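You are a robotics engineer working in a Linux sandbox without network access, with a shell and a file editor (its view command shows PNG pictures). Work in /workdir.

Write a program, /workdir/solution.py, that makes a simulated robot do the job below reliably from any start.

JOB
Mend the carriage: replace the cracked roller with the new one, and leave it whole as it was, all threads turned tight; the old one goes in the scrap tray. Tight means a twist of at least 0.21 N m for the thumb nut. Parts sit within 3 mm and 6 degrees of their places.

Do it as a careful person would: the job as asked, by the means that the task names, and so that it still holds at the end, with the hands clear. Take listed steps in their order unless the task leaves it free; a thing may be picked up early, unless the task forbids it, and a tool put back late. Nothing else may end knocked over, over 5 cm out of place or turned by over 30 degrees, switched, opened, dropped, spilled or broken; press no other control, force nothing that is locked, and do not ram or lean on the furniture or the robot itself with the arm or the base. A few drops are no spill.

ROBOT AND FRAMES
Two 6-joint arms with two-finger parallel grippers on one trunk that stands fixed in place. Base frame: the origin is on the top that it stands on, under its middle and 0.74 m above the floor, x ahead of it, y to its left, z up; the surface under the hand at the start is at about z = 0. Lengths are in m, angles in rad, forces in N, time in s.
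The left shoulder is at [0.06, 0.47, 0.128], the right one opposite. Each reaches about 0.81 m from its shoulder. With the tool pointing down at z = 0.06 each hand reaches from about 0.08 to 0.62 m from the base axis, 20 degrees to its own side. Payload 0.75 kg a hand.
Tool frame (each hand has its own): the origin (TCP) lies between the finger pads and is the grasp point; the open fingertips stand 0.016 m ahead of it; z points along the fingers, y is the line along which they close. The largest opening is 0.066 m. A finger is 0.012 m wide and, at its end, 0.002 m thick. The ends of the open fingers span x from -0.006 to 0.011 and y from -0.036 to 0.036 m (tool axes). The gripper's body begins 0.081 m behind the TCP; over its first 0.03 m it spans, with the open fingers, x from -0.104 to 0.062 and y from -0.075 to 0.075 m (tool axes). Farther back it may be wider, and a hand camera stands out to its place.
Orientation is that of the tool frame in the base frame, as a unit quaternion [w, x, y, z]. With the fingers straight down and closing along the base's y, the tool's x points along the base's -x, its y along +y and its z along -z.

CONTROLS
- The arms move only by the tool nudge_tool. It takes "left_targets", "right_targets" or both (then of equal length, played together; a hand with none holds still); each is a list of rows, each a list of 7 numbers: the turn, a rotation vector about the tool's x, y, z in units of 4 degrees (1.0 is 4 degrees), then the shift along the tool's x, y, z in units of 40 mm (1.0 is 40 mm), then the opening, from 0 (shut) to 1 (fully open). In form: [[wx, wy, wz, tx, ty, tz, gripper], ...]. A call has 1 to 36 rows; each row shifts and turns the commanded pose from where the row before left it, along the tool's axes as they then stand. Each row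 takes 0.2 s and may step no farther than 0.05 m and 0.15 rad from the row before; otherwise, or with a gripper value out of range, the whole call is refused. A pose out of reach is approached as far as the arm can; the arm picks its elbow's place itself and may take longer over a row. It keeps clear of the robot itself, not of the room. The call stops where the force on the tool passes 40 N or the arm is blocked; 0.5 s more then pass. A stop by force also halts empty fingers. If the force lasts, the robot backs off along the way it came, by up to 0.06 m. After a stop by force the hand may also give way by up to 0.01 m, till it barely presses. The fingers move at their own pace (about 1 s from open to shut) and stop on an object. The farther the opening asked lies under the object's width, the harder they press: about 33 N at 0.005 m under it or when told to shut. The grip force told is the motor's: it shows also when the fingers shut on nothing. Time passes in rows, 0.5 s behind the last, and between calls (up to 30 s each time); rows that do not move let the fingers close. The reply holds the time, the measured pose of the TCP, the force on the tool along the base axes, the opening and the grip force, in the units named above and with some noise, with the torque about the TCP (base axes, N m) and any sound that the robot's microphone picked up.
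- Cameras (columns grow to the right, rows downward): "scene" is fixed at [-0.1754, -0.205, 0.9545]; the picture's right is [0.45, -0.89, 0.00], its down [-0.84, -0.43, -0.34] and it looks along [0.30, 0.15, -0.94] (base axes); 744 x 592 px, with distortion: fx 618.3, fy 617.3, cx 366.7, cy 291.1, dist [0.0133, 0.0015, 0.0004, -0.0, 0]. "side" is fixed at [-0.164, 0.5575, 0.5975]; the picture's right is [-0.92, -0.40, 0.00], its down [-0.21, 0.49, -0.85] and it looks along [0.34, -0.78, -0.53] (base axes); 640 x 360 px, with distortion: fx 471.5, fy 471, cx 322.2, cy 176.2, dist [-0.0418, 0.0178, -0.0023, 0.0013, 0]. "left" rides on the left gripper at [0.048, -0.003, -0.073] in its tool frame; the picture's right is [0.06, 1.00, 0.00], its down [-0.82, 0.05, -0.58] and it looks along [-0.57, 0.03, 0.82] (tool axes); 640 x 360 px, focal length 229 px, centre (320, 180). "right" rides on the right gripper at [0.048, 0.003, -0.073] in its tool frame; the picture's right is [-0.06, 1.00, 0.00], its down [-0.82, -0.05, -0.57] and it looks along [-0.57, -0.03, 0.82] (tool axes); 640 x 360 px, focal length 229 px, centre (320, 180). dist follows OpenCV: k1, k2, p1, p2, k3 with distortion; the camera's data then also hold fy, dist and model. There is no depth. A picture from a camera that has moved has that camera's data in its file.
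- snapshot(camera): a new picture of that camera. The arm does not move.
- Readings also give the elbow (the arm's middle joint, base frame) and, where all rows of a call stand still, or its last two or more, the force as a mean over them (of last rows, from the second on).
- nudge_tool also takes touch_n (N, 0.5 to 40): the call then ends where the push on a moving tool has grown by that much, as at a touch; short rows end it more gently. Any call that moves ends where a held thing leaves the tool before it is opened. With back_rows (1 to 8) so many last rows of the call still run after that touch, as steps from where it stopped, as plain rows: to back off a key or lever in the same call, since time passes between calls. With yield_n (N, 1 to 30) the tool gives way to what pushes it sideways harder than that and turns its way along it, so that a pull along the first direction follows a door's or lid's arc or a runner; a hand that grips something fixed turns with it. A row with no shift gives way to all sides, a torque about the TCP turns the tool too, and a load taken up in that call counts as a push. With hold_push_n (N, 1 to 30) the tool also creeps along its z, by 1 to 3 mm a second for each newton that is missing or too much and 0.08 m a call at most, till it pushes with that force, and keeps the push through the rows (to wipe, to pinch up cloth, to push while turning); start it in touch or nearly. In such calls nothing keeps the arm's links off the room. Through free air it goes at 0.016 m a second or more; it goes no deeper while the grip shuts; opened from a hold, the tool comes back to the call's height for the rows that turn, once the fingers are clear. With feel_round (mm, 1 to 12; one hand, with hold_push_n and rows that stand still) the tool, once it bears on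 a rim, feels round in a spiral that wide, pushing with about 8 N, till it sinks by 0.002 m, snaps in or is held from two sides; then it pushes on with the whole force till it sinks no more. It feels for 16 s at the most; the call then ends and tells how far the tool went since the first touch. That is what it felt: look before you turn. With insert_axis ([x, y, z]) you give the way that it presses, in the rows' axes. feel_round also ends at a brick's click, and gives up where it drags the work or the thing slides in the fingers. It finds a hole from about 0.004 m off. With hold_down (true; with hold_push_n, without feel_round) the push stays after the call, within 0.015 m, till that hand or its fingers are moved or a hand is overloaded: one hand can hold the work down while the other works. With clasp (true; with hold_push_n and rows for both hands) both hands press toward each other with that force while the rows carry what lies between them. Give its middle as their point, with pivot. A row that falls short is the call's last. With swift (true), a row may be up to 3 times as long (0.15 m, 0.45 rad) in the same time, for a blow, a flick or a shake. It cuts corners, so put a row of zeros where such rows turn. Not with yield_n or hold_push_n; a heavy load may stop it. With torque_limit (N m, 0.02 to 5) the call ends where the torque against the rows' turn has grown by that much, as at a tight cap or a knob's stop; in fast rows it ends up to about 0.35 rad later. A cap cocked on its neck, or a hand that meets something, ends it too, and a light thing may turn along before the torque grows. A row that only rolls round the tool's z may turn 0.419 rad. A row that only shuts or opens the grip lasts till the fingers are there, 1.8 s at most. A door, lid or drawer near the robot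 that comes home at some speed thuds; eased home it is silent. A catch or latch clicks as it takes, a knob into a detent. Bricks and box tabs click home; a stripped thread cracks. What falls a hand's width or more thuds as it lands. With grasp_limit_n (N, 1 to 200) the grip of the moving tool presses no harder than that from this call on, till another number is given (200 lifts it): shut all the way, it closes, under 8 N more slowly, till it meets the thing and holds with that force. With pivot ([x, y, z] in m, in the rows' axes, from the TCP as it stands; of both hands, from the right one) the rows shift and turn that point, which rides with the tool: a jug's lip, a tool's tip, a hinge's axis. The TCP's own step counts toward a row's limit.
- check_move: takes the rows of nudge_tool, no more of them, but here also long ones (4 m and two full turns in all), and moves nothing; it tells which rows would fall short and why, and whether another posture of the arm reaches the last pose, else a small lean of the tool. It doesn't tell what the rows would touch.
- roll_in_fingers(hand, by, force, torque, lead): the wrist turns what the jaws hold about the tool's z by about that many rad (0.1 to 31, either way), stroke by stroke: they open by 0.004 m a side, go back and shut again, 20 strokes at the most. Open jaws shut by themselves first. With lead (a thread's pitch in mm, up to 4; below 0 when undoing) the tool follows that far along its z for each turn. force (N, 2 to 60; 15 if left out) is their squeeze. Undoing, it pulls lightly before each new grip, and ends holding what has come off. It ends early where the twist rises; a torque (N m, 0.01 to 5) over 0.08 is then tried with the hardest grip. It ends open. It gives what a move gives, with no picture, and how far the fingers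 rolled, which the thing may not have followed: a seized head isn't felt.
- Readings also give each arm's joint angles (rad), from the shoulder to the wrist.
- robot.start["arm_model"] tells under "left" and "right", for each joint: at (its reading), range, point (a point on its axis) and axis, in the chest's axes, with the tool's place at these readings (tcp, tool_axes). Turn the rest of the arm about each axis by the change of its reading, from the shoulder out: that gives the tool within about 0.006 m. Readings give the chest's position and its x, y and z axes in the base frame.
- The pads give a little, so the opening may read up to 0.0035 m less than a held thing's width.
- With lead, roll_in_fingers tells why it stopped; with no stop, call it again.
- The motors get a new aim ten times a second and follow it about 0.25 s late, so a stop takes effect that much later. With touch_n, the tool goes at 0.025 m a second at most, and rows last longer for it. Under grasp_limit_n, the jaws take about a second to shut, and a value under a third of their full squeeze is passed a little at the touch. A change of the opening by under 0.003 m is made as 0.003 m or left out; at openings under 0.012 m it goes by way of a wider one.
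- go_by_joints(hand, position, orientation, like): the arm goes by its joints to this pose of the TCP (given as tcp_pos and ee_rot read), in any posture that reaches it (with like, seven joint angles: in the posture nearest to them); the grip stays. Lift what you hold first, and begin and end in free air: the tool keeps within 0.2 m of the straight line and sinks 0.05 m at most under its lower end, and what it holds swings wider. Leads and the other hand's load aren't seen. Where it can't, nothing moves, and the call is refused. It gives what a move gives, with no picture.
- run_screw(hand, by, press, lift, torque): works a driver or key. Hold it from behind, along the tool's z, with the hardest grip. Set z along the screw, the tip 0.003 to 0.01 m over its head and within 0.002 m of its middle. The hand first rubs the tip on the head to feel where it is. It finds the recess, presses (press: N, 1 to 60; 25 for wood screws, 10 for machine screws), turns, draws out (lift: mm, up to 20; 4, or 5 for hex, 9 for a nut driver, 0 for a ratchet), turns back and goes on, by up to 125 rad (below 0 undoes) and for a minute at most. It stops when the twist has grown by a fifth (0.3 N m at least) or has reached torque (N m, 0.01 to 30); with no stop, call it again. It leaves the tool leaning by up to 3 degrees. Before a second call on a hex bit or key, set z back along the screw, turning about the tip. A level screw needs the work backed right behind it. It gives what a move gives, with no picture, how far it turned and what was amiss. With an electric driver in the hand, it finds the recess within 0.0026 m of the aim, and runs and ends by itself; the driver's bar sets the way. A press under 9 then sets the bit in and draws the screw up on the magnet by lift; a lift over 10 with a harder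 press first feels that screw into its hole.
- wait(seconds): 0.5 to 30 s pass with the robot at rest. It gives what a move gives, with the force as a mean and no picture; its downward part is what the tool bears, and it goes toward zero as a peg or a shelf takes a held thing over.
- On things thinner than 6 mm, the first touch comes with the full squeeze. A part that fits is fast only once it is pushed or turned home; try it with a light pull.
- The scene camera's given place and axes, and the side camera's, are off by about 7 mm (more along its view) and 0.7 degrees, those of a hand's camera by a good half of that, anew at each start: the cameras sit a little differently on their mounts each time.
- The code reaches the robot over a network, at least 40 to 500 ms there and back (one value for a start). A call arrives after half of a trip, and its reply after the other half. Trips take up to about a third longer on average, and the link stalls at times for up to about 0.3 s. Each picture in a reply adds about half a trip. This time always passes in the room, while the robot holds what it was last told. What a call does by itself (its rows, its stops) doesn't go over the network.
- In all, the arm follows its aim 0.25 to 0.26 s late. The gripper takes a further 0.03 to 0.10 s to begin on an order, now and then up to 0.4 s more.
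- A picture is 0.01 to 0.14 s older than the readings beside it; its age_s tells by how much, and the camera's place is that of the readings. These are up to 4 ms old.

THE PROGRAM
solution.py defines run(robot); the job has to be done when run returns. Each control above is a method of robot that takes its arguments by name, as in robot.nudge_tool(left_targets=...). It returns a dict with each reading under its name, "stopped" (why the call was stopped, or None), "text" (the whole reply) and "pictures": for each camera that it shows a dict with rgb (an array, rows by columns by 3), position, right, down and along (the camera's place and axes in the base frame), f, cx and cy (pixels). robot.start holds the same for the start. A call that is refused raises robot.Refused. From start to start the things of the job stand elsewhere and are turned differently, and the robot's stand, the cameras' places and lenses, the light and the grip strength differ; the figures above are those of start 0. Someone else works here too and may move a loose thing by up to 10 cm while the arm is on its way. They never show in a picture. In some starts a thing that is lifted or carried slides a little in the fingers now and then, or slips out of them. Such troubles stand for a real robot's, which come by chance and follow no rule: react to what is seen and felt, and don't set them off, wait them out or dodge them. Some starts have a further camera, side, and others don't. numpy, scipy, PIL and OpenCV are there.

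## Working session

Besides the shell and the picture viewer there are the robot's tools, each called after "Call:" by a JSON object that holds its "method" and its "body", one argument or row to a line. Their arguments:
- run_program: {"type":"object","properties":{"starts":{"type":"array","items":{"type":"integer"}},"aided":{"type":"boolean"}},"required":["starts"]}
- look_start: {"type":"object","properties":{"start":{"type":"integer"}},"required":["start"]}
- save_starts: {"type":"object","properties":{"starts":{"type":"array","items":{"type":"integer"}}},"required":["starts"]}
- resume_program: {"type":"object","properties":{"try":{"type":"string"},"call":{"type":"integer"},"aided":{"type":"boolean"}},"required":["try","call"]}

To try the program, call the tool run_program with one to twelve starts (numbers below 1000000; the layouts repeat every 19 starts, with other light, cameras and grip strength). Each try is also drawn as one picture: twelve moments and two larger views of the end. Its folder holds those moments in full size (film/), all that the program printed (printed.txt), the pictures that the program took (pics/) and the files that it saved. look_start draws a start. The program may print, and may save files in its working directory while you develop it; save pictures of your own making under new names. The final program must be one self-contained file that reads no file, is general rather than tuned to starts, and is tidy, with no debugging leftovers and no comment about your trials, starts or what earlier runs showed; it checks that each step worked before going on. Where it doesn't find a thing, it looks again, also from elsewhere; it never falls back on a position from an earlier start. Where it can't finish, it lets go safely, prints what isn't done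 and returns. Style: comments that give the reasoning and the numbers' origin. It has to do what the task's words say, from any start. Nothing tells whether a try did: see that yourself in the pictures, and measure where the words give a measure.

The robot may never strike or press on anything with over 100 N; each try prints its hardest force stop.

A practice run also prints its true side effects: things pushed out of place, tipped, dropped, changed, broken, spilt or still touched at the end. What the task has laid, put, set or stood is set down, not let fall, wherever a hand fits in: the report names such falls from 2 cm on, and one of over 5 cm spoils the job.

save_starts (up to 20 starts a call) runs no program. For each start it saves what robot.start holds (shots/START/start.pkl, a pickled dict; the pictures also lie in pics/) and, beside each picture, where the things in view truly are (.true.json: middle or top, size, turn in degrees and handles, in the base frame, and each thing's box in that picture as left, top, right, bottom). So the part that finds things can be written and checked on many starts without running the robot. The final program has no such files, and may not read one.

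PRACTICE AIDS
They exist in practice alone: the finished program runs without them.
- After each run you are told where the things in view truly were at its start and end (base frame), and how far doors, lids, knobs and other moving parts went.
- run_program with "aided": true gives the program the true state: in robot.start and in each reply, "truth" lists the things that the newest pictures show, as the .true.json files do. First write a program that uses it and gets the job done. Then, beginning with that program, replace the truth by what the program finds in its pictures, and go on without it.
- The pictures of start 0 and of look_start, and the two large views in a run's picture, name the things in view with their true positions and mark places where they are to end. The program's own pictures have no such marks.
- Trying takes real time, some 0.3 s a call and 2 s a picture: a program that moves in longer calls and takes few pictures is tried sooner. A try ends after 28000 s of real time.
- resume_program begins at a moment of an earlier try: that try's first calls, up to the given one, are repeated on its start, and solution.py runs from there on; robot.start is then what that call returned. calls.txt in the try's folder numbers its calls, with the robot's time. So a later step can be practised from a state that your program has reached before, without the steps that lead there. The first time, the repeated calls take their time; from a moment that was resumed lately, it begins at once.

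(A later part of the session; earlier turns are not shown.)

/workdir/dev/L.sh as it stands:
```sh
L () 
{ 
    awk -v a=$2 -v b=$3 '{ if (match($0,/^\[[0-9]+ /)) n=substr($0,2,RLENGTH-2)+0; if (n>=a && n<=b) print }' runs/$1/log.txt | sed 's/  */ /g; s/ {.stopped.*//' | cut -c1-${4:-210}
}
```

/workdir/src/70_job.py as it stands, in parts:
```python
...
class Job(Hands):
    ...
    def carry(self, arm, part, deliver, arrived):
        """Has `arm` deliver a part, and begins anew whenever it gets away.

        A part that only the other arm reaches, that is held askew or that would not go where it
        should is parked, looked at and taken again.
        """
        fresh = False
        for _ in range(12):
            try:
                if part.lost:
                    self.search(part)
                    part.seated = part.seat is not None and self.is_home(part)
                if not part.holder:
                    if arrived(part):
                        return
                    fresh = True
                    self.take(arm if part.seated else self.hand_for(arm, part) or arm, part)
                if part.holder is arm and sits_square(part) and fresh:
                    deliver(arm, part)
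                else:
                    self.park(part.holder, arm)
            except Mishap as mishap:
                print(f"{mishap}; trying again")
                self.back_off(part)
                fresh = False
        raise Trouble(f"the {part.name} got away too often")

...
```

Call:
{"method": "run_program", "body": {
  "starts": [38,39,40,41,43,45,47,50,52,55,64,69],
  "aided": true
}}

```text
start 38: the program ran to its end; ended at 1263 s after 691 calls; force stops 0; side effects: none; picture: runs/015_start38/film.png
truly, at the start (base frame, m): roller middle [0.166, 0.1, 0.026], turned -90.0 degrees; roller middle [0.214, 0.1, 0.026], turned -90.0 degrees; roller middle [0.13, -0.077, 0.008], turned -24.0 degrees; roller middle [0.214, 0.02, 0.026], turned -90.0 degrees; cup deck middle [0.19, 0.06, 0.044], turned -90.0 degrees; rubber buffer middle [0.19, 0.13, 0.05], turned -90.0 degrees; rubber buffer middle [0.19, -0.01, 0.05], turned -90.0 degrees; thumb nut middle [0.19, 0.13, 0.065], turned -90.0 degrees; thumb nut middle [0.19, -0.01, 0.065], turned -90.0 degrees; cracked roller middle [0.166, 0.02, 0.026], turned -90.0 degrees; w scrap top [0.105, -0.311, 0.004], turned -115.0 degrees; leaflet middle [0.416, 0.025, 0.133], turned -94.0 degrees; carriage chassis middle [0.19, 0.06, 0.035], turned -90.0 degrees; scrap tray middle [0.105, -0.311, 0.013], turned -115.0 degrees
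truly, at the end (base frame, m): roller middle [0.166, 0.1, 0.026], turned -89.0 degrees; roller middle [0.214, 0.1, 0.026], turned -88.0 degrees; roller middle [0.167, 0.02, 0.026], turned -9.0 degrees; roller middle [0.214, 0.02, 0.026], turned -88.0 degrees; cup deck middle [0.191, 0.061, 0.044], turned -90.0 degrees; rubber buffer middle [0.191, 0.13, 0.05], turned -90.0 degrees; rubber buffer middle [0.191, -0.01, 0.05], turned -90.0 degrees; thumb nut middle [0.19, 0.13, 0.065], turned 113.0 degrees; thumb nut middle [0.19, -0.01, 0.065], turned 142.0 degrees; cracked roller middle [0.112, -0.31, 0.012], turned -30.0 degrees; w scrap top [0.105, -0.311, 0.004], turned -115.0 degrees; scrap tray middle [0.105, -0.311, 0.013], turned -115.0 degrees; green measure body middle [0.28, -0.725, 0.048], turned -102.0 degrees; short sight glass middle [0.155, -0.76, 0.018], turned 90.0 degrees; carriage chassis middle [0.19, 0.06, 0.035], turned -90.0 degrees; red measure body middle [0.28, -0.815, 0.042], turned -82.0 degrees
DONE call 691 sim 1263.0 real 2666 cpu 38

start 39: the program ran to its end; ended at 1299 s after 985 calls; force stops 0; side effects: none; picture: runs/015_start39/film.png
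truly, at the start (base frame, m): roller middle [0.166, 0.1, 0.026], turned -90.0 degrees; roller middle [0.214, 0.1, 0.026], turned -90.0 degrees; roller middle [0.252, -0.097, 0.008], turned -123.0 degrees; roller middle [0.214, 0.02, 0.026], turned -90.0 degrees; cup deck middle [0.19, 0.06, 0.044], turned -90.0 degrees; rubber buffer middle [0.19, 0.13, 0.05], turned -90.0 degrees; rubber buffer middle [0.19, -0.01, 0.05], turned -90.0 degrees; thumb nut middle [0.19, 0.13, 0.065], turned -90.0 degrees; thumb nut middle [0.19, -0.01, 0.065], turned -90.0 degrees; cracked roller middle [0.166, 0.02, 0.026], turned -90.0 degrees; w scrap top [0.288, -0.245, 0.004], turned -67.0 degrees; leaflet middle [0.46, 0.122, 0.133], turned -74.0 degrees; scrap tray middle [0.288, -0.245, 0.013], turned -67.0 degrees; carriage chassis middle [0.19, 0.06, 0.035], turned -90.0 degrees
truly, at the end (base frame, m): roller middle [0.166, 0.099, 0.026], turned -90.0 degrees; roller middle [0.214, 0.099, 0.026], turned -90.0 degrees; roller middle [0.167, 0.019, 0.026], turned -124.0 degrees; roller middle [0.214, 0.019, 0.026], turned -90.0 degrees; cup deck middle [0.191, 0.059, 0.044], turned -90.0 degrees; rubber buffer middle [0.211, 0.285, 0.007], turned -86.0 degrees; rubber buffer middle [0.12, -0.161, 0.007], turned -90.0 degrees; thumb nut middle [0.114, 0.227, 0.008], turned 51.0 degrees; thumb nut middle [0.166, -0.117, 0.008], turned 91.0 degrees; cracked roller middle [0.291, -0.25, 0.012], turned -150.0 degrees; w scrap top [0.288, -0.245, 0.004], turned -67.0 degrees; scrap tray middle [0.288, -0.245, 0.013], turned -67.0 degrees; green measure body middle [0.28, -0.725, 0.048], turned -102.0 degrees; leaflet middle [0.46, 0.122, 0.133], turned -74.0 degrees; short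 sight glass middle [0.155, -0.76, 0.018], turned 90.0 degrees; carriage chassis middle [0.19, 0.06, 0.035], turned -90.0 degrees
FAILED Trouble('the left buffer got away too often') in putting the buffers back call 985 sim 1299.0 real 2624 cpu 50

start 40: the program ran to its end; ended at 1270 s after 740 calls; force stops 0; side effects: none; picture: runs/015_start40/film.png
truly, at the start (base frame, m): roller middle [0.166, 0.1, 0.026], turned -90.0 degrees; roller middle [0.214, 0.1, 0.026], turned -90.0 degrees; roller middle [0.134, -0.087, 0.008], turned -109.0 degrees; roller middle [0.214, 0.02, 0.026], turned -90.0 degrees; cup deck middle [0.19, 0.06, 0.044], turned -90.0 degrees; rubber buffer middle [0.19, 0.13, 0.05], turned -90.0 degrees; rubber buffer middle [0.19, -0.01, 0.05], turned -90.0 degrees; thumb nut middle [0.19, 0.13, 0.065], turned -90.0 degrees; thumb nut middle [0.19, -0.01, 0.065], turned -90.0 degrees; cracked roller middle [0.166, 0.02, 0.026], turned -90.0 degrees; w scrap top [0.064, -0.232, 0.004], turned -61.0 degrees; leaflet middle [0.496, 0.018, 0.133], turned -98.0 degrees; carriage chassis middle [0.19, 0.06, 0.035], turned -90.0 degrees; scrap tray middle [0.064, -0.232, 0.013], turned -61.0 degrees
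truly, at the end (base frame, m): roller middle [0.166, 0.1, 0.026], turned -91.0 degrees; roller middle [0.215, 0.1, 0.026], turned -91.0 degrees; roller middle [0.166, 0.02, 0.026], turned -19.0 degrees; roller middle [0.214, 0.02, 0.026], turned -91.0 degrees; cup deck middle [0.19, 0.061, 0.044], turned -91.0 degrees; rubber buffer middle [0.19, 0.131, 0.05], turned -91.0 degrees; rubber buffer middle [0.189, -0.01, 0.05], turned -106.0 degrees; thumb nut middle [0.19, 0.13, 0.065], turned 91.0 degrees; thumb nut middle [0.19, -0.01, 0.065], turned -57.0 degrees; cracked roller middle [0.066, -0.231, 0.012], turned -135.0 degrees; w scrap top [0.064, -0.232, 0.004], turned -61.0 degrees; scrap tray middle [0.064, -0.232, 0.013], turned -61.0 degrees; carriage chassis middle [0.19, 0.06, 0.035], turned -90.0 degrees
DONE call 740 sim 1269.4 real 2553 cpu 58

start 41: the program ran to its end; ended at 918 s after 580 calls; force stops 0; side effects: none; picture: runs/015_start41/film.png
truly, at the start (base frame, m): roller middle [0.166, 0.1, 0.026], turned -90.0 degrees; roller middle [0.214, 0.1, 0.026], turned -90.0 degrees; roller middle [0.082, 0.03, 0.008], turned 119.0 degrees; roller middle [0.214, 0.02, 0.026], turned -90.0 degrees; cup deck middle [0.19, 0.06, 0.044], turned -90.0 degrees; rubber buffer middle [0.19, 0.13, 0.05], turned -90.0 degrees; rubber buffer middle [0.19, -0.01, 0.05], turned -90.0 degrees; thumb nut middle [0.19, 0.13, 0.065], turned -90.0 degrees; thumb nut middle [0.19, -0.01, 0.065], turned -90.0 degrees; cracked roller middle [0.166, 0.02, 0.026], turned -90.0 degrees; w scrap top [0.119, -0.182, 0.004], turned 141.0 degrees; leaflet middle [0.435, 0.177, 0.133], turned -103.0 degrees; carriage chassis middle [0.19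, 0.06, 0.035], turned -90.0 degrees; scrap tray middle [0.119, -0.182, 0.013], turned 141.0 degrees
truly, at the end (base frame, m): roller middle [0.166, 0.1, 0.026], turned -88.0 degrees; roller middle [0.214, 0.1, 0.026], turned -90.0 degrees; roller middle [0.166, 0.02, 0.026], turned -165.0 degrees; roller middle [0.214, 0.02, 0.026], turned -89.0 degrees; cup deck middle [0.191, 0.061, 0.044], turned -90.0 degrees; rubber buffer middle [0.191, 0.13, 0.05], turned -82.0 degrees; rubber buffer middle [0.19, -0.01, 0.05], turned -90.0 degrees; thumb nut middle [0.19, 0.13, 0.065], turned -9.0 degrees; thumb nut middle [0.19, -0.01, 0.065], turned -6.0 degrees; cracked roller middle [0.123, -0.182, 0.012], turned -121.0 degrees; w scrap top [0.119, -0.182, 0.004], turned 141.0 degrees; leaflet middle [0.435, 0.177, 0.133], turned -103.0 degrees; scrap tray middle [0.119, -0.182, 0.013], turned 141.0 degrees; green measure body middle [0.28, -0.725, 0.048], turned -102.0 degrees; short sight glass middle [0.155, -0.76, 0.018], turned 90.0 degrees; carriage chassis middle [0.19, 0.06, 0.035], turned -90.0 degrees
DONE call 580 sim 918.4 real 2074 cpu 38

start 43: the program ran to its end; ended at 1035 s after 666 calls; force stops 0; side effects: none; picture: runs/015_start43/film.png
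truly, at the start (base frame, m): roller middle [0.166, 0.05, 0.026], turned -90.0 degrees; roller middle [0.214, 0.05, 0.026], turned -90.0 degrees; roller middle [0.173, -0.246, 0.008], turned -166.0 degrees; roller middle [0.214, -0.03, 0.026], turned -90.0 degrees; cup deck middle [0.19, 0.01, 0.044], turned -90.0 degrees; rubber buffer middle [0.19, 0.08, 0.05], turned -90.0 degrees; rubber buffer middle [0.19, -0.06, 0.05], turned -90.0 degrees; thumb nut middle [0.19, 0.08, 0.065], turned -90.0 degrees; thumb nut middle [0.19, -0.06, 0.065], turned -90.0 degrees; cracked roller middle [0.166, -0.03, 0.026], turned -90.0 degrees; w scrap top [0.256, -0.372, 0.004], turned -90.0 degrees; leaflet middle [0.389, -0.004, 0.133], turned -79.0 degrees; carriage chassis middle [0.19, 0.01, 0.035], turned -90.0 degrees; scrap tray middle [0.256, -0.372, 0.013], turned -90.0 degrees
truly, at the end (base frame, m): roller middle [0.166, 0.051, 0.026], turned -90.0 degrees; roller middle [0.215, 0.05, 0.026], turned -90.0 degrees; roller middle [0.166, -0.029, 0.026], turned -165.0 degrees; roller middle [0.214, -0.03, 0.026], turned -90.0 degrees; cup deck middle [0.19, 0.01, 0.044], turned -90.0 degrees; rubber buffer middle [0.191, 0.08, 0.05], turned -89.0 degrees; rubber buffer middle [0.19, -0.059, 0.05], turned -104.0 degrees; thumb nut middle [0.19, 0.08, 0.065], turned 66.0 degrees; thumb nut middle [0.19, -0.06, 0.065], turned -3.0 degrees; cracked roller middle [0.258, -0.375, 0.012], turned -165.0 degrees; w scrap top [0.256, -0.372, 0.004], turned -90.0 degrees; scrap tray middle [0.256, -0.372, 0.013], turned -90.0 degrees; green measure body middle [0.28, -0.775, 0.048], turned -102.0 degrees; short sight glass middle [0.155, -0.81, 0.018], turned 90.0 degrees
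DONE call 666 sim 1035.0 real 2270 cpu 37

start 45: the program ran to its end; ended at 893 s after 539 calls; force stops 0; side effects: none; picture: runs/015_start45/film.png
truly, at the start (base frame, m): roller middle [0.166, 0.1, 0.026], turned -90.0 degrees; roller middle [0.214, 0.1, 0.026], turned -90.0 degrees; roller middle [0.064, 0.082, 0.008], turned 132.0 degrees; roller middle [0.214, 0.02, 0.026], turned -90.0 degrees; cup deck middle [0.19, 0.06, 0.044], turned -90.0 degrees; rubber buffer middle [0.19, 0.13, 0.05], turned -90.0 degrees; rubber buffer middle [0.19, -0.01, 0.05], turned -90.0 degrees; thumb nut middle [0.19, 0.13, 0.065], turned -90.0 degrees; thumb nut middle [0.19, -0.01, 0.065], turned -90.0 degrees; cracked roller middle [0.166, 0.02, 0.026], turned -90.0 degrees; w scrap top [0.32, -0.231, 0.004], turned -60.0 degrees; leaflet middle [0.388, 0.172, 0.133], turned -99.0 degrees; scrap tray middle [0.32, -0.231, 0.013], turned -60.0 degrees; carriage chassis middle [0.19, 0.06, 0.035], turned -90.0 degrees
truly, at the end (base frame, m): roller middle [0.167, 0.101, 0.026], turned -91.0 degrees; roller middle [0.215, 0.1, 0.026], turned -91.0 degrees; roller middle [0.166, 0.02, 0.026], turned -2.0 degrees; roller middle [0.214, 0.02, 0.026], turned -91.0 degrees; cup deck middle [0.19, 0.061, 0.044], turned -90.0 degrees; rubber buffer middle [0.191, 0.131, 0.05], turned -90.0 degrees; rubber buffer middle [0.19, -0.009, 0.05], turned -90.0 degrees; thumb nut middle [0.19, 0.13, 0.065], turned 78.0 degrees; thumb nut middle [0.19, -0.01, 0.065], turned 31.0 degrees; cracked roller middle [0.319, -0.229, 0.012], turned -135.0 degrees; w scrap top [0.32, -0.231, 0.004], turned -60.0 degrees; scrap tray middle [0.32, -0.231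, 0.013], turned -60.0 degrees; leaflet middle [0.388, 0.172, 0.133], turned -99.0 degrees; green measure body middle [0.28, -0.725, 0.048], turned -102.0 degrees; short sight glass middle [0.155, -0.76, 0.018], turned 90.0 degrees; carriage chassis middle [0.19, 0.06, 0.035], turned -90.0 degrees
DONE call 539 sim 892.7 real 2020 cpu 33

start 47: the program ran to its end; ended at 1255 s after 692 calls; force stops 0; side effects: none; picture: runs/015_start47/film.png
truly, at the start (base frame, m): roller middle [0.166, 0.05, 0.026], turned -90.0 degrees; roller middle [0.214, 0.05, 0.026], turned -90.0 degrees; roller middle [0.148, -0.187, 0.008], turned -180.0 degrees; roller middle [0.214, -0.03, 0.026], turned -90.0 degrees; cup deck middle [0.19, 0.01, 0.044], turned -90.0 degrees; rubber buffer middle [0.19, 0.08, 0.05], turned -90.0 degrees; rubber buffer middle [0.19, -0.06, 0.05], turned -90.0 degrees; thumb nut middle [0.19, 0.08, 0.065], turned -90.0 degrees; thumb nut middle [0.19, -0.06, 0.065], turned -90.0 degrees; cracked roller middle [0.166, -0.03, 0.026], turned -90.0 degrees; w scrap top [0.298, -0.365, 0.004], turned -82.0 degrees; scrap tray middle [0.298, -0.365, 0.013], turned -82.0 degrees; leaflet middle [0.451, 0.085, 0.133], turned -95.0 degrees; green measure body middle [0.28, -0.775, 0.048], turned -102.0 degrees
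truly, at the end (base frame, m): roller middle [0.167, 0.05, 0.026], turned -90.0 degrees; roller middle [0.215, 0.05, 0.026], turned -91.0 degrees; roller middle [0.166, -0.03, 0.026], turned -179.0 degrees; roller middle [0.214, -0.03, 0.026], turned -90.0 degrees; cup deck middle [0.191, 0.009, 0.044], turned -91.0 degrees; rubber buffer middle [0.191, 0.08, 0.05], turned -91.0 degrees; rubber buffer middle [0.19, -0.06, 0.05], turned -89.0 degrees; thumb nut middle [0.19, 0.08, 0.065], turned 93.0 degrees; thumb nut middle [0.19, -0.06, 0.065], turned 15.0 degrees; cracked roller middle [0.302, -0.368, 0.012], turned -165.0 degrees; w scrap top [0.298, -0.365, 0.004], turned -82.0 degrees; scrap tray middle [0.298, -0.365, 0.013], turned -82.0 degrees; green measure body middle [0.28, -0.775, 0.048], turned -102.0 degrees; leaflet middle [0.451, 0.085, 0.133], turned -95.0 degrees
DONE call 692 sim 1255.0 real 2680 cpu 39

start 50: the program ran to its end; ended at 973 s after 559 calls; force stops 0; side effects: none; picture: runs/015_start50/film.png
truly, at the start (base frame, m): roller middle [0.116, 0.05, 0.026], turned -90.0 degrees; roller middle [0.164, 0.05, 0.026], turned -90.0 degrees; roller middle [0.047, -0.084, 0.008], turned 75.0 degrees; roller middle [0.164, -0.03, 0.026], turned -90.0 degrees; cup deck middle [0.14, 0.01, 0.044], turned -90.0 degrees; rubber buffer middle [0.14, 0.08, 0.05], turned -90.0 degrees; rubber buffer middle [0.14, -0.06, 0.05], turned -90.0 degrees; thumb nut middle [0.14, 0.08, 0.065], turned -90.0 degrees; thumb nut middle [0.14, -0.06, 0.065], turned -90.0 degrees; cracked roller middle [0.116, -0.03, 0.026], turned -90.0 degrees; w scrap top [0.181, -0.231, 0.004], turned -80.0 degrees; scrap tray middle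 [0.181, -0.231, 0.013], turned -80.0 degrees; leaflet middle [0.337, 0.128, 0.133], turned -90.0 degrees; carriage chassis middle [0.14, 0.01, 0.035], turned -90.0 degrees
truly, at the end (base frame, m): roller middle [0.117, 0.05, 0.026], turned -90.0 degrees; roller middle [0.165, 0.05, 0.026], turned -89.0 degrees; roller middle [0.116, -0.03, 0.026], turned -135.0 degrees; roller middle [0.164, -0.03, 0.026], turned -90.0 degrees; cup deck middle [0.14, 0.01, 0.044], turned -90.0 degrees; rubber buffer middle [0.141, 0.081, 0.05], turned -75.0 degrees; rubber buffer middle [0.14, -0.059, 0.05], turned -92.0 degrees; thumb nut middle [0.14, 0.08, 0.065], turned 50.0 degrees; thumb nut middle [0.14, -0.06, 0.065], turned -158.0 degrees; cracked roller middle [0.182, -0.234, 0.012], turned -165.0 degrees; w scrap top [0.181, -0.231, 0.004], turned -80.0 degrees; scrap tray middle [0.181, -0.231, 0.013], turned -80.0 degrees; leaflet middle [0.337, 0.128, 0.133], turned -90.0 degrees
DONE call 559 sim 973.1 real 2208 cpu 34

start 52: the program ran to its end; ended at 1038 s after 644 calls; force stops 0; side effects: none; picture: runs/015_start52/film.png
truly, at the start (base frame, m): roller middle [0.166, 0.0, 0.026], turned -90.0 degrees; roller middle [0.214, 0.0, 0.026], turned -90.0 degrees; roller middle [0.3, -0.067, 0.008], turned -153.0 degrees; roller middle [0.214, -0.08, 0.026], turned -90.0 degrees; cup deck middle [0.19, -0.04, 0.044], turned -90.0 degrees; rubber buffer middle [0.19, 0.03, 0.05], turned -90.0 degrees; rubber buffer middle [0.19, -0.11, 0.05], turned -90.0 degrees; thumb nut middle [0.19, 0.03, 0.065], turned -90.0 degrees; thumb nut middle [0.19, -0.11, 0.065], turned -90.0 degrees; cracked roller middle [0.166, -0.08, 0.026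], turned -90.0 degrees; w scrap top [0.129, -0.244, 0.004], turned 74.0 degrees; scrap tray middle [0.129, -0.244, 0.013], turned 74.0 degrees; leaflet middle [0.501, -0.107, 0.133], turned -95.0 degrees; carriage chassis middle [0.19, -0.04, 0.035], turned -90.0 degrees
truly, at the end (base frame, m): roller middle [0.166, 0.0, 0.026], turned -89.0 degrees; roller middle [0.215, 0.0, 0.026], turned -88.0 degrees; roller middle [0.166, -0.08, 0.026], turned 151.0 degrees; roller middle [0.214, -0.08, 0.026], turned -85.0 degrees; cup deck middle [0.19, -0.039, 0.044], turned -90.0 degrees; rubber buffer middle [0.191, 0.03, 0.05], turned -70.0 degrees; rubber buffer middle [0.19, -0.109, 0.05], turned -87.0 degrees; thumb nut middle [0.19, 0.03, 0.065], turned -10.0 degrees; thumb nut middle [0.19, -0.11, 0.065], turned -6.0 degrees; cracked roller middle [0.132, -0.247, 0.012], turned -30.0 degrees; w scrap top [0.129, -0.244, 0.004], turned 74.0 degrees; scrap tray middle [0.129, -0.244, 0.013], turned 74.0 degrees; leaflet middle [0.501, -0.107, 0.133], turned -95.0 degrees; carriage chassis middle [0.19, -0.04, 0.035], turned -90.0 degrees
DONE call 644 sim 1038.2 real 2353 cpu 36

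start 55: the program ran to its end; ended at 1168 s after 842 calls; force stops 0; side effects: none; picture: runs/015_start55/film.png
truly, at the start (base frame, m): roller middle [0.116, 0.0, 0.026], turned -90.0 degrees; roller middle [0.164, 0.0, 0.026], turned -90.0 degrees; roller middle [0.112, -0.251, 0.008], turned -39.0 degrees; roller middle [0.164, -0.08, 0.026], turned -90.0 degrees; cup deck middle [0.14, -0.04, 0.044], turned -90.0 degrees; rubber buffer middle [0.14, 0.03, 0.05], turned -90.0 degrees; rubber buffer middle [0.14, -0.11, 0.05], turned -90.0 degrees; thumb nut middle [0.14, 0.03, 0.065], turned -90.0 degrees; thumb nut middle [0.14, -0.11, 0.065], turned -90.0 degrees; cracked roller middle [0.116, -0.08, 0.026], turned -90.0 degrees; w scrap top [0.243, -0.29, 0.004], turned -113.0 degrees; scrap tray middle [0.243, -0.29, 0.013], turned -113.0 degrees; carriage chassis middle [0.14, -0.04, 0.035], turned -90.0 degrees; leaflet middle [0.417, 0.077, 0.133], turned -85.0 degrees
truly, at the end (base frame, m): roller middle [0.116, 0.0, 0.026], turned -89.0 degrees; roller middle [0.164, 0.0, 0.026], turned -91.0 degrees; roller middle [0.116, -0.079, 0.026], turned -37.0 degrees; roller middle [0.164, -0.08, 0.026], turned -90.0 degrees; cup deck middle [0.14, -0.039, 0.044], turned -90.0 degrees; rubber buffer middle [0.141, 0.029, 0.05], turned -91.0 degrees; rubber buffer middle [0.139, -0.109, 0.05], turned -92.0 degrees; thumb nut middle [0.14, 0.03, 0.065], turned 19.0 degrees; thumb nut middle [0.14, -0.11, 0.065], turned 62.0 degrees; cracked roller middle [0.245, -0.29, 0.012], turned -31.0 degrees; w scrap top [0.243, -0.29, 0.004], turned -113.0 degrees; scrap tray middle [0.243, -0.29, 0.013], turned -113.0 degrees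; leaflet middle [0.417, 0.077, 0.133], turned -85.0 degrees; carriage chassis middle [0.14, -0.04, 0.035], turned -90.0 degrees; green measure body middle [0.23, -0.825, 0.048], turned -102.0 degrees
DONE call 842 sim 1167.5 real 2509 cpu 43

start 64: the program ran to its end; ended at 939 s after 616 calls; force stops 0; side effects: none; picture: runs/015_start64/film.png
truly, at the start (base frame, m): roller middle [0.166, 0.1, 0.026], turned -90.0 degrees; roller middle [0.214, 0.1, 0.026], turned -90.0 degrees; roller middle [0.064, 0.082, 0.008], turned 132.0 degrees; roller middle [0.214, 0.02, 0.026], turned -90.0 degrees; cup deck middle [0.19, 0.06, 0.044], turned -90.0 degrees; rubber buffer middle [0.19, 0.13, 0.05], turned -90.0 degrees; rubber buffer middle [0.19, -0.01, 0.05], turned -90.0 degrees; thumb nut middle [0.19, 0.13, 0.065], turned -90.0 degrees; thumb nut middle [0.19, -0.01, 0.065], turned -90.0 degrees; cracked roller middle [0.166, 0.02, 0.026], turned -90.0 degrees; w scrap top [0.32, -0.231, 0.004], turned -61.0 degrees; leaflet middle [0.388, 0.172, 0.133], turned -99.0 degrees; scrap tray middle [0.32, -0.231, 0.013], turned -61.0 degrees; carriage chassis middle [0.19, 0.06, 0.035], turned -90.0 degrees
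truly, at the end (base frame, m): roller middle [0.166, 0.1, 0.026], turned -89.0 degrees; roller middle [0.215, 0.1, 0.026], turned -89.0 degrees; roller middle [0.166, 0.02, 0.026], turned -3.0 degrees; roller middle [0.214, 0.02, 0.026], turned -89.0 degrees; cup deck middle [0.19, 0.059, 0.044], turned -90.0 degrees; rubber buffer middle [0.19, 0.129, 0.05], turned -88.0 degrees; rubber buffer middle [0.19, -0.011, 0.05], turned -89.0 degrees; thumb nut middle [0.19, 0.13, 0.065], turned -17.0 degrees; thumb nut middle [0.19, -0.01, 0.065], turned -93.0 degrees; cracked roller middle [0.322, -0.231, 0.012], turned -135.0 degrees; w scrap top [0.32, -0.231, 0.004], turned -61.0 degrees; scrap tray middle [0.32, -0.231, 0.013], turned -61.0 degrees; leaflet middle [0.388, 0.172, 0.133], turned -99.0 degrees; green measure body middle [0.28, -0.725, 0.048], turned -102.0 degrees; carriage chassis middle [0.19, 0.06, 0.035], turned -90.0 degrees; red measure body middle [0.28, -0.815, 0.042], turned -82.0 degrees
DONE call 616 sim 939.1 real 2133 cpu 35

start 69: the program ran to its end; ended at 1047 s after 631 calls; force stops 0; side effects: none; picture: runs/015_start69/film.png
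truly, at the start (base frame, m): roller middle [0.116, 0.05, 0.026], turned -90.0 degrees; roller middle [0.164, 0.05, 0.026], turned -90.0 degrees; roller middle [0.047, -0.084, 0.008], turned 75.0 degrees; roller middle [0.164, -0.03, 0.026], turned -90.0 degrees; cup deck middle [0.14, 0.01, 0.044], turned -90.0 degrees; rubber buffer middle [0.14, 0.08, 0.05], turned -90.0 degrees; rubber buffer middle [0.14, -0.06, 0.05], turned -90.0 degrees; thumb nut middle [0.14, 0.08, 0.065], turned -90.0 degrees; thumb nut middle [0.14, -0.06, 0.065], turned -90.0 degrees; cracked roller middle [0.116, -0.03, 0.026], turned -90.0 degrees; w scrap top [0.181, -0.232, 0.004], turned -80.0 degrees; scrap tray middle [0.181, -0.232, 0.013], turned -80.0 degrees; leaflet middle [0.337, 0.128, 0.133], turned -90.0 degrees
truly, at the end (base frame, m): roller middle [0.116, 0.05, 0.026], turned -92.0 degrees; roller middle [0.164, 0.05, 0.026], turned -88.0 degrees; roller middle [0.116, -0.03, 0.026], turned -153.0 degrees; roller middle [0.164, -0.03, 0.026], turned -89.0 degrees; cup deck middle [0.14, 0.01, 0.044], turned -91.0 degrees; rubber buffer middle [0.141, 0.08, 0.05], turned -88.0 degrees; rubber buffer middle [0.139, -0.06, 0.05], turned -91.0 degrees; thumb nut middle [0.14, 0.08, 0.065], turned 72.0 degrees; thumb nut middle [0.14, -0.06, 0.065], turned -84.0 degrees; cracked roller middle [0.185, -0.24, 0.012], turned -165.0 degrees; w scrap top [0.181, -0.231, 0.004], turned -80.0 degrees; scrap tray middle [0.181, -0.231, 0.013], turned -80.0 degrees; leaflet middle [0.337, 0.128, 0.133], turned -90.0 degrees
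DONE call 631 sim 1047.1 real 2395 cpu 46
```

```bash
cd /workdir && grep -h "UNDO" runs/015_start3[89]/log.txt | sed 's/  */ /g'; for d in runs/015_*; do echo "$d: $(grep -h 'trying again' $d/log.txt | sort | uniq -c | sed 's/; trying again//; s/  */ /g' | tr '\n' ';' | cut -c1-300) slid $(grep -c SLID $d/log.txt) take $(grep -c TAKE $d/log.txt) bare $(grep -c 'bare False' $d/log.txt) settleF $(grep -c 'settle False' $d/log.txt)"; done; . dev/L.sh;  awk '/PUT_BACK left left buffer/{p=1} p' runs/015_start39/log.txt | sed 's/  */ /g' | cut -c1-200 | head -50
```

```text
[57 104s] UNDO before [ 0. -0.12 -0.16 -0.12 -0.07 -0.11 -0.11 -0.14 -0.09 -0.09 -0.04 -0.07 -0.08 -0.03 -0.04 -0.06 -0.03 -0.04 -0.05 -0.04 -0.02 -0.08 -0.06 -0.05 -0.04 -0.1 -0.04 -0.1 -0.03 -0.05 -0.07]
[687 1253s] UNDO after [-0.03 -0.22 -0.16 -0.3 -0.08 -0.27 -0.07 -0.09 -0.09 -0.1 -0.04 -0.05 -0.14 -0.13 -0.07 -0.05 -0.08 -0.11 -0.11 -0.09 -0.15 -0.14 -0.08 -0.06 -0.04 -0.09 -0.12 -0.06 -0.11 -0.07 -0.08]
[53 83s] UNDO before [-0.01 -0.13 -0.11 -0.1 -0.14 -0.13 -0.13 -0.11 -0.09 -0.05 -0.07 -0.05 -0.1 -0.09 -0.14 -0.05 -0.08 -0.08 -0.09 -0.07 -0.11 -0.08 -0.13 -0.09 -0.08 -0.01 -0.06 -0.06 -0.05 -0.06 -0.09]
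runs/015_start38:  slid 0 take 13 bare 0 settleF 2
runs/015_start39:  6 the left buffer does not go on; 1 the new roller does not go on; slid 1 take 15 bare 0 settleF 8
runs/015_start40:  1 the deck is not where it was; 1 the left buffer does not go on; slid 1 take 17 bare 0 settleF 4
runs/015_start41:  1 the right thumb nut slipped out of the fingers; slid 1 take 13 bare 0 settleF 3
runs/015_start43:  1 the right thumb nut slipped out of the fingers; slid 0 take 13 bare 0 settleF 1
runs/015_start45:  slid 0 take 12 bare 0 settleF 0
runs/015_start47:  1 the right buffer does not go on; slid 2 take 13 bare 0 settleF 3
runs/015_start50:  slid 1 take 12 bare 0 settleF 2
runs/015_start52:  slid 5 take 12 bare 0 settleF 1
runs/015_start55:  1 the left buffer does not go on; 1 the right buffer does not go on; slid 1 take 14 bare 0 settleF 2
runs/015_start64:  slid 1 take 12 bare 0 settleF 3
runs/015_start69:  slid 2 take 12 bare 4 settleF 0
[459 703s] PUT_BACK left left buffer
[459 703s] best grip right None -1000.0
[459 703s] TAKE left left buffer
[462 710s] look left [ 21.3 227.1 56. ] tilt [0.3 0.1] yaw -90.3 | ok 214 0.85 innov 0.11 [ 0.9 0.3 -0.2] chassis [0.4 0.2] -0.02
[462 710s] spot left buffer [ 21.2 223.5 0. ] tilt [0. 0.] yaw -0.0 1.54 
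[462 710s] locate left buffer True [ 20.5 226.6 0.1] tilt [-0. 0.2] yaw -0.5 T 0 shares [1.] true [ 21. 225. 0.] tilt 0 yaw 0.0
[463 711s] settle True in 0 off [ 0.2 -0.2 1. ] tilt [-0. 0.1]
[464 713s] settle True in 0 off [-0.7 -0. 0.9] tilt [-0.1 -0. ]
[465 715s] grip 35.3 33.3 N [ 20.4 226. 19.7] tilt [-0.3 0.2] yaw -90.8 F [ 1.7 -1.9 0. ]
[467 716s] look left [ 20.4 227.1 34.9] tilt [-0.2 0.3] yaw -91.1 | ok 169 0.84 innov 0.09 [0.4 0.2 0. ] chassis [0.3 0.2] -0.05
[467 716s] held left buffer [ 20.6 227.7 15.8] tilt [-0. 0.8] yaw -1.1 hand [ 0.6 0.1 19.1] [-0.5 -0.1] shares [0.86] true [ 21. 226. 16.] tilt 0 yaw 0.0
[467 716s] THREAD_ON left 0.043
[470 723s] look left [ 1.2 67.1 94.8] tilt [-0.2 -0.2] yaw -90.2 | ok 136 0.91 innov 0.03 [-0.3 0.1 0.2] chassis [ 0.4 -0.5] 0.05
[470 723s] held left buffer [ 1.3 67.7 75.5] tilt [-0.3 0.2] yaw -0.3 hand [ 0.5 0.1 19.3] [-0.5 0.1] shares [0.95] true [ 1. 68. 76.] tilt 0 yaw 1.0
[472 725s] settle True in 2 off [-0.4 0.1 -1.2] tilt [ 0.2 -1.4]
[473 725s] look left [ 0.6 68.2 85.7] tilt [ 0.2 -1.5] yaw -90.4 | ok 130 0.88 innov 0.03 [ 0.1 0.1 -0.1] chassis [ 0.4 -0.8] 0.10
[473 725s] held left buffer [ 0.6 69.2 66.5] tilt [ 0.1 -0.7] yaw -0.7 hand [ 0.5 0.1 19.3] [-0.7 0.1] shares [0.86] true [ 1. 69. 67.] tilt 2 yaw 1.0
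[473 725s] settle True in 0 off [ 0.3 -0. -1. ] tilt [ 0.2 -1.5]
[474 728s] move [ 1. 68.7 81.5] tilt [ 0.1 -1.5] yaw -90.4 off [0.5 0.5 4.2] F [-0.6 1.6 11.6]
[475 728s] look left [ 1.3 68. 81.5] tilt [ 0.1 -1.6] yaw -90.5 | ok 131 0.91 innov 0.04 [ 0.1 0. -0.3] chassis [ 0.4 -0.9] 0.09
[475 728s] held left buffer [ 1.4 69. 62.2] tilt [-0.1 -0.9] yaw -1.1 hand [ 0.5 0.1 19.3] [-0.7 0.3] shares [0.89] true [ 1. 69. 63.] tilt 2 yaw 1.0
[477 729s] look left [ 0. 69.8 83.7] tilt [ 0.3 -1.1] yaw -90.0 | ok 135 0.91 innov 0.03 [-0.4 0. -0.1] chassis [ 0.4 -1.1] 0.13
[477 729s] held left buffer [ 0. 70.7 64.5] tilt [ 0.1 -0.5] yaw -0.6 hand [ 0.5 0.1 19.3] [-0.6 0.2] shares [0.89] true [ 0. 71. 65.] tilt 1 yaw 1.0
[479 732s] settle True in 2 off [ 0.2 -0. -0.5] tilt [ 0.1 -0.2]
[480 732s] look left [ 0.7 67.9 86. ] tilt [ 0.2 -0.3] yaw -89.8 | ok 127 0.91 innov 0.03 [-0. -0.1 -0.1] chassis [ 0.4 -1.2] 0.12
[480 732s] held left buffer [ 0.8 68.5 66.6] tilt [-0.1 0.3] yaw -0.6 hand [ 0.5 0.1 19.4] [-0.6 0.3] shares [0.89] true [ 1. 69. 67.] tilt 0 yaw 2.0
[481 733s] settle True in 1 off [ 0.3 -0.2 0.4] tilt [0.2 0.1]
[482 735s] move [ 0.1 68. 82.3] tilt [0.4 0.1] yaw -89.5 off [-0.4 -0. 4.9] F [-0.7 3.7 15.7]
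[483 735s] look left [ 0.5 67.7 82.4] tilt [0.4 0.1] yaw -89.4 | ok 120 0.90 innov 0.04 [0. 0. 0.1] chassis [ 0.4 -1.4] 0.12
[483 735s] held left buffer [ 0.4 68.2 63.1] tilt [0. 0.5] yaw -0.5 hand [ 0.5 0.1 19.3] [-0.5 0.4] shares [0.8] true [ 1. 68. 63.] tilt 0 yaw 2.0
[485 737s] look left [ 0.1 68.9 83.5] tilt [ 0.3 -0.5] yaw -90.0 | ok 125 0.89 innov 0.02 [ 0.1 0.1 -0. ] chassis [ 0.4 -1.4] 0.15
[485 737s] held left buffer [ 0.1 69.6 64.2] tilt [-0.1 -0. ] yaw -1.3 hand [ 0.5 0.1 19.3] [-0.5 0.4] shares [0.82] true [ 0. 70. 64.] tilt 1 yaw 1.0
[486 738s] settle True in 1 off [-0.6 -0. -1.3] tilt [ 0.1 -0.2]
[487 738s] look left [ 0.8 67.1 85.5] tilt [ 0.2 -0.2] yaw -90.1 | ok 127 0.93 innov 0.01 [ 0. 0. -0.1] chassis [ 0.4 -1.5] 0.14
[487 738s] held left buffer [ 0.8 67.7 66.1] tilt [-0.2 0.3] yaw -1.6 hand [ 0.5 0.1 19.4] [-0.5 0.4] shares [0.91] true [ 1. 68. 66.] tilt 0 yaw 1.0
[494 746s] settle True in 7 off [-0.3 0.8 -0.9] tilt [ 0.5 -1.1]
[495 748s] move [ 2. 67.3 83.1] tilt [ 0.5 -0.4] yaw -89.8 off [ 1. -1.2 5.8] F [-1.7 3.4 11.8]
[496 748s] look left [ 2.2 66.7 83.1] tilt [ 0.5 -0.3] yaw -89.8 | ok 121 0.90 innov 0.01 [-0.1 0.1 -0.1] chassis [ 0.4 -1.5] 0.16
[496 748s] held left buffer [ 2.2 67.4 63.8] tilt [0.1 0.2] yaw -1.4 hand [ 0.5 0.1 19.3] [-0.5 0.4] shares [0.89] true [ 2. 67. 64.] tilt 1 yaw 2.0
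[498 749s] look left [ 0.3 68.4 84.6] tilt [ 0.4 -1. ] yaw -90.2 | ok 127 0.88 innov 0.03 [-0.1 -0.1 0.1] chassis [ 0.4 -1.6] 0.17
[498 749s] held left buffer [ 0.3 69.3 65.3] tilt [ 0. -0.6] yaw -1.9 hand [ 0.5 0.1 19.2] [-0.4 0.4] shares [0.91] true [ 0. 69. 65.] tilt 1 yaw 1.0
[502 754s] settle True in 4 off [-0.3 0. 1.3] tilt [ 0.3 -0.5]
[503 754s] look left [-0.6 67.3 88.1] tilt [ 0.4 -0.6] yaw -90.3 | ok 130 0.92 innov 0.04 [-0. -0.1 -0. ] chassis [ 0.4 -1.5] 0.14
[503 754s] held left buffer [-0.7 68. 68.9] tilt [-0.1 -0. ] yaw -2.1 hand [ 0.5 0.1 19.3] [-0.5 0.4] shares [0.89] true [-1. 68. 69.] tilt 1 yaw 1.0
[509 760s] settle True in 6 off [-0.7 -0.5 -1.8] tilt [ 0.6 -0.9]
[510 762s] move [-0.9 66.1 83.1] tilt [ 0.5 -0.5] yaw -90.1 off [ 0.5 -1.1 5.8] F [ 0. 1.8 12.9]
[511 762s] look left [-0.3 65.6 83.1] tilt [ 0.4 -0.6] yaw -90.2 | ok 125 0.91 innov 0.02 [ 0. 0.2 -0.1] chassis [ 0.4 -1.6] 0.14
[511 762s] held left buffer [-0.3 66.4 63.8] tilt [ 0.1 -0.3] yaw -2.1 hand [ 0.6 0.1 19.3] [-0.3 0.4] shares [0.82] true [ 0. 66. 64.] tilt 1 yaw 1.0
[513 764s] look left [ 1.1 69.1 85.2] tilt [ 0.2 -0.6] yaw -90.0 | ok 128 0.90 innov 0.03 [ 0.1 0. -0.1] chassis [ 0.4 -1.5] 0.14
[513 764s] held left buffer [ 1.1 69.8 66. ] tilt [-0.2 -0.3] yaw -2.2 hand [ 0.6 0.1 19.2] [-0.3 0.4] shares [0.87] true [ 1. 70. 66.] tilt 1 yaw 1.0
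```

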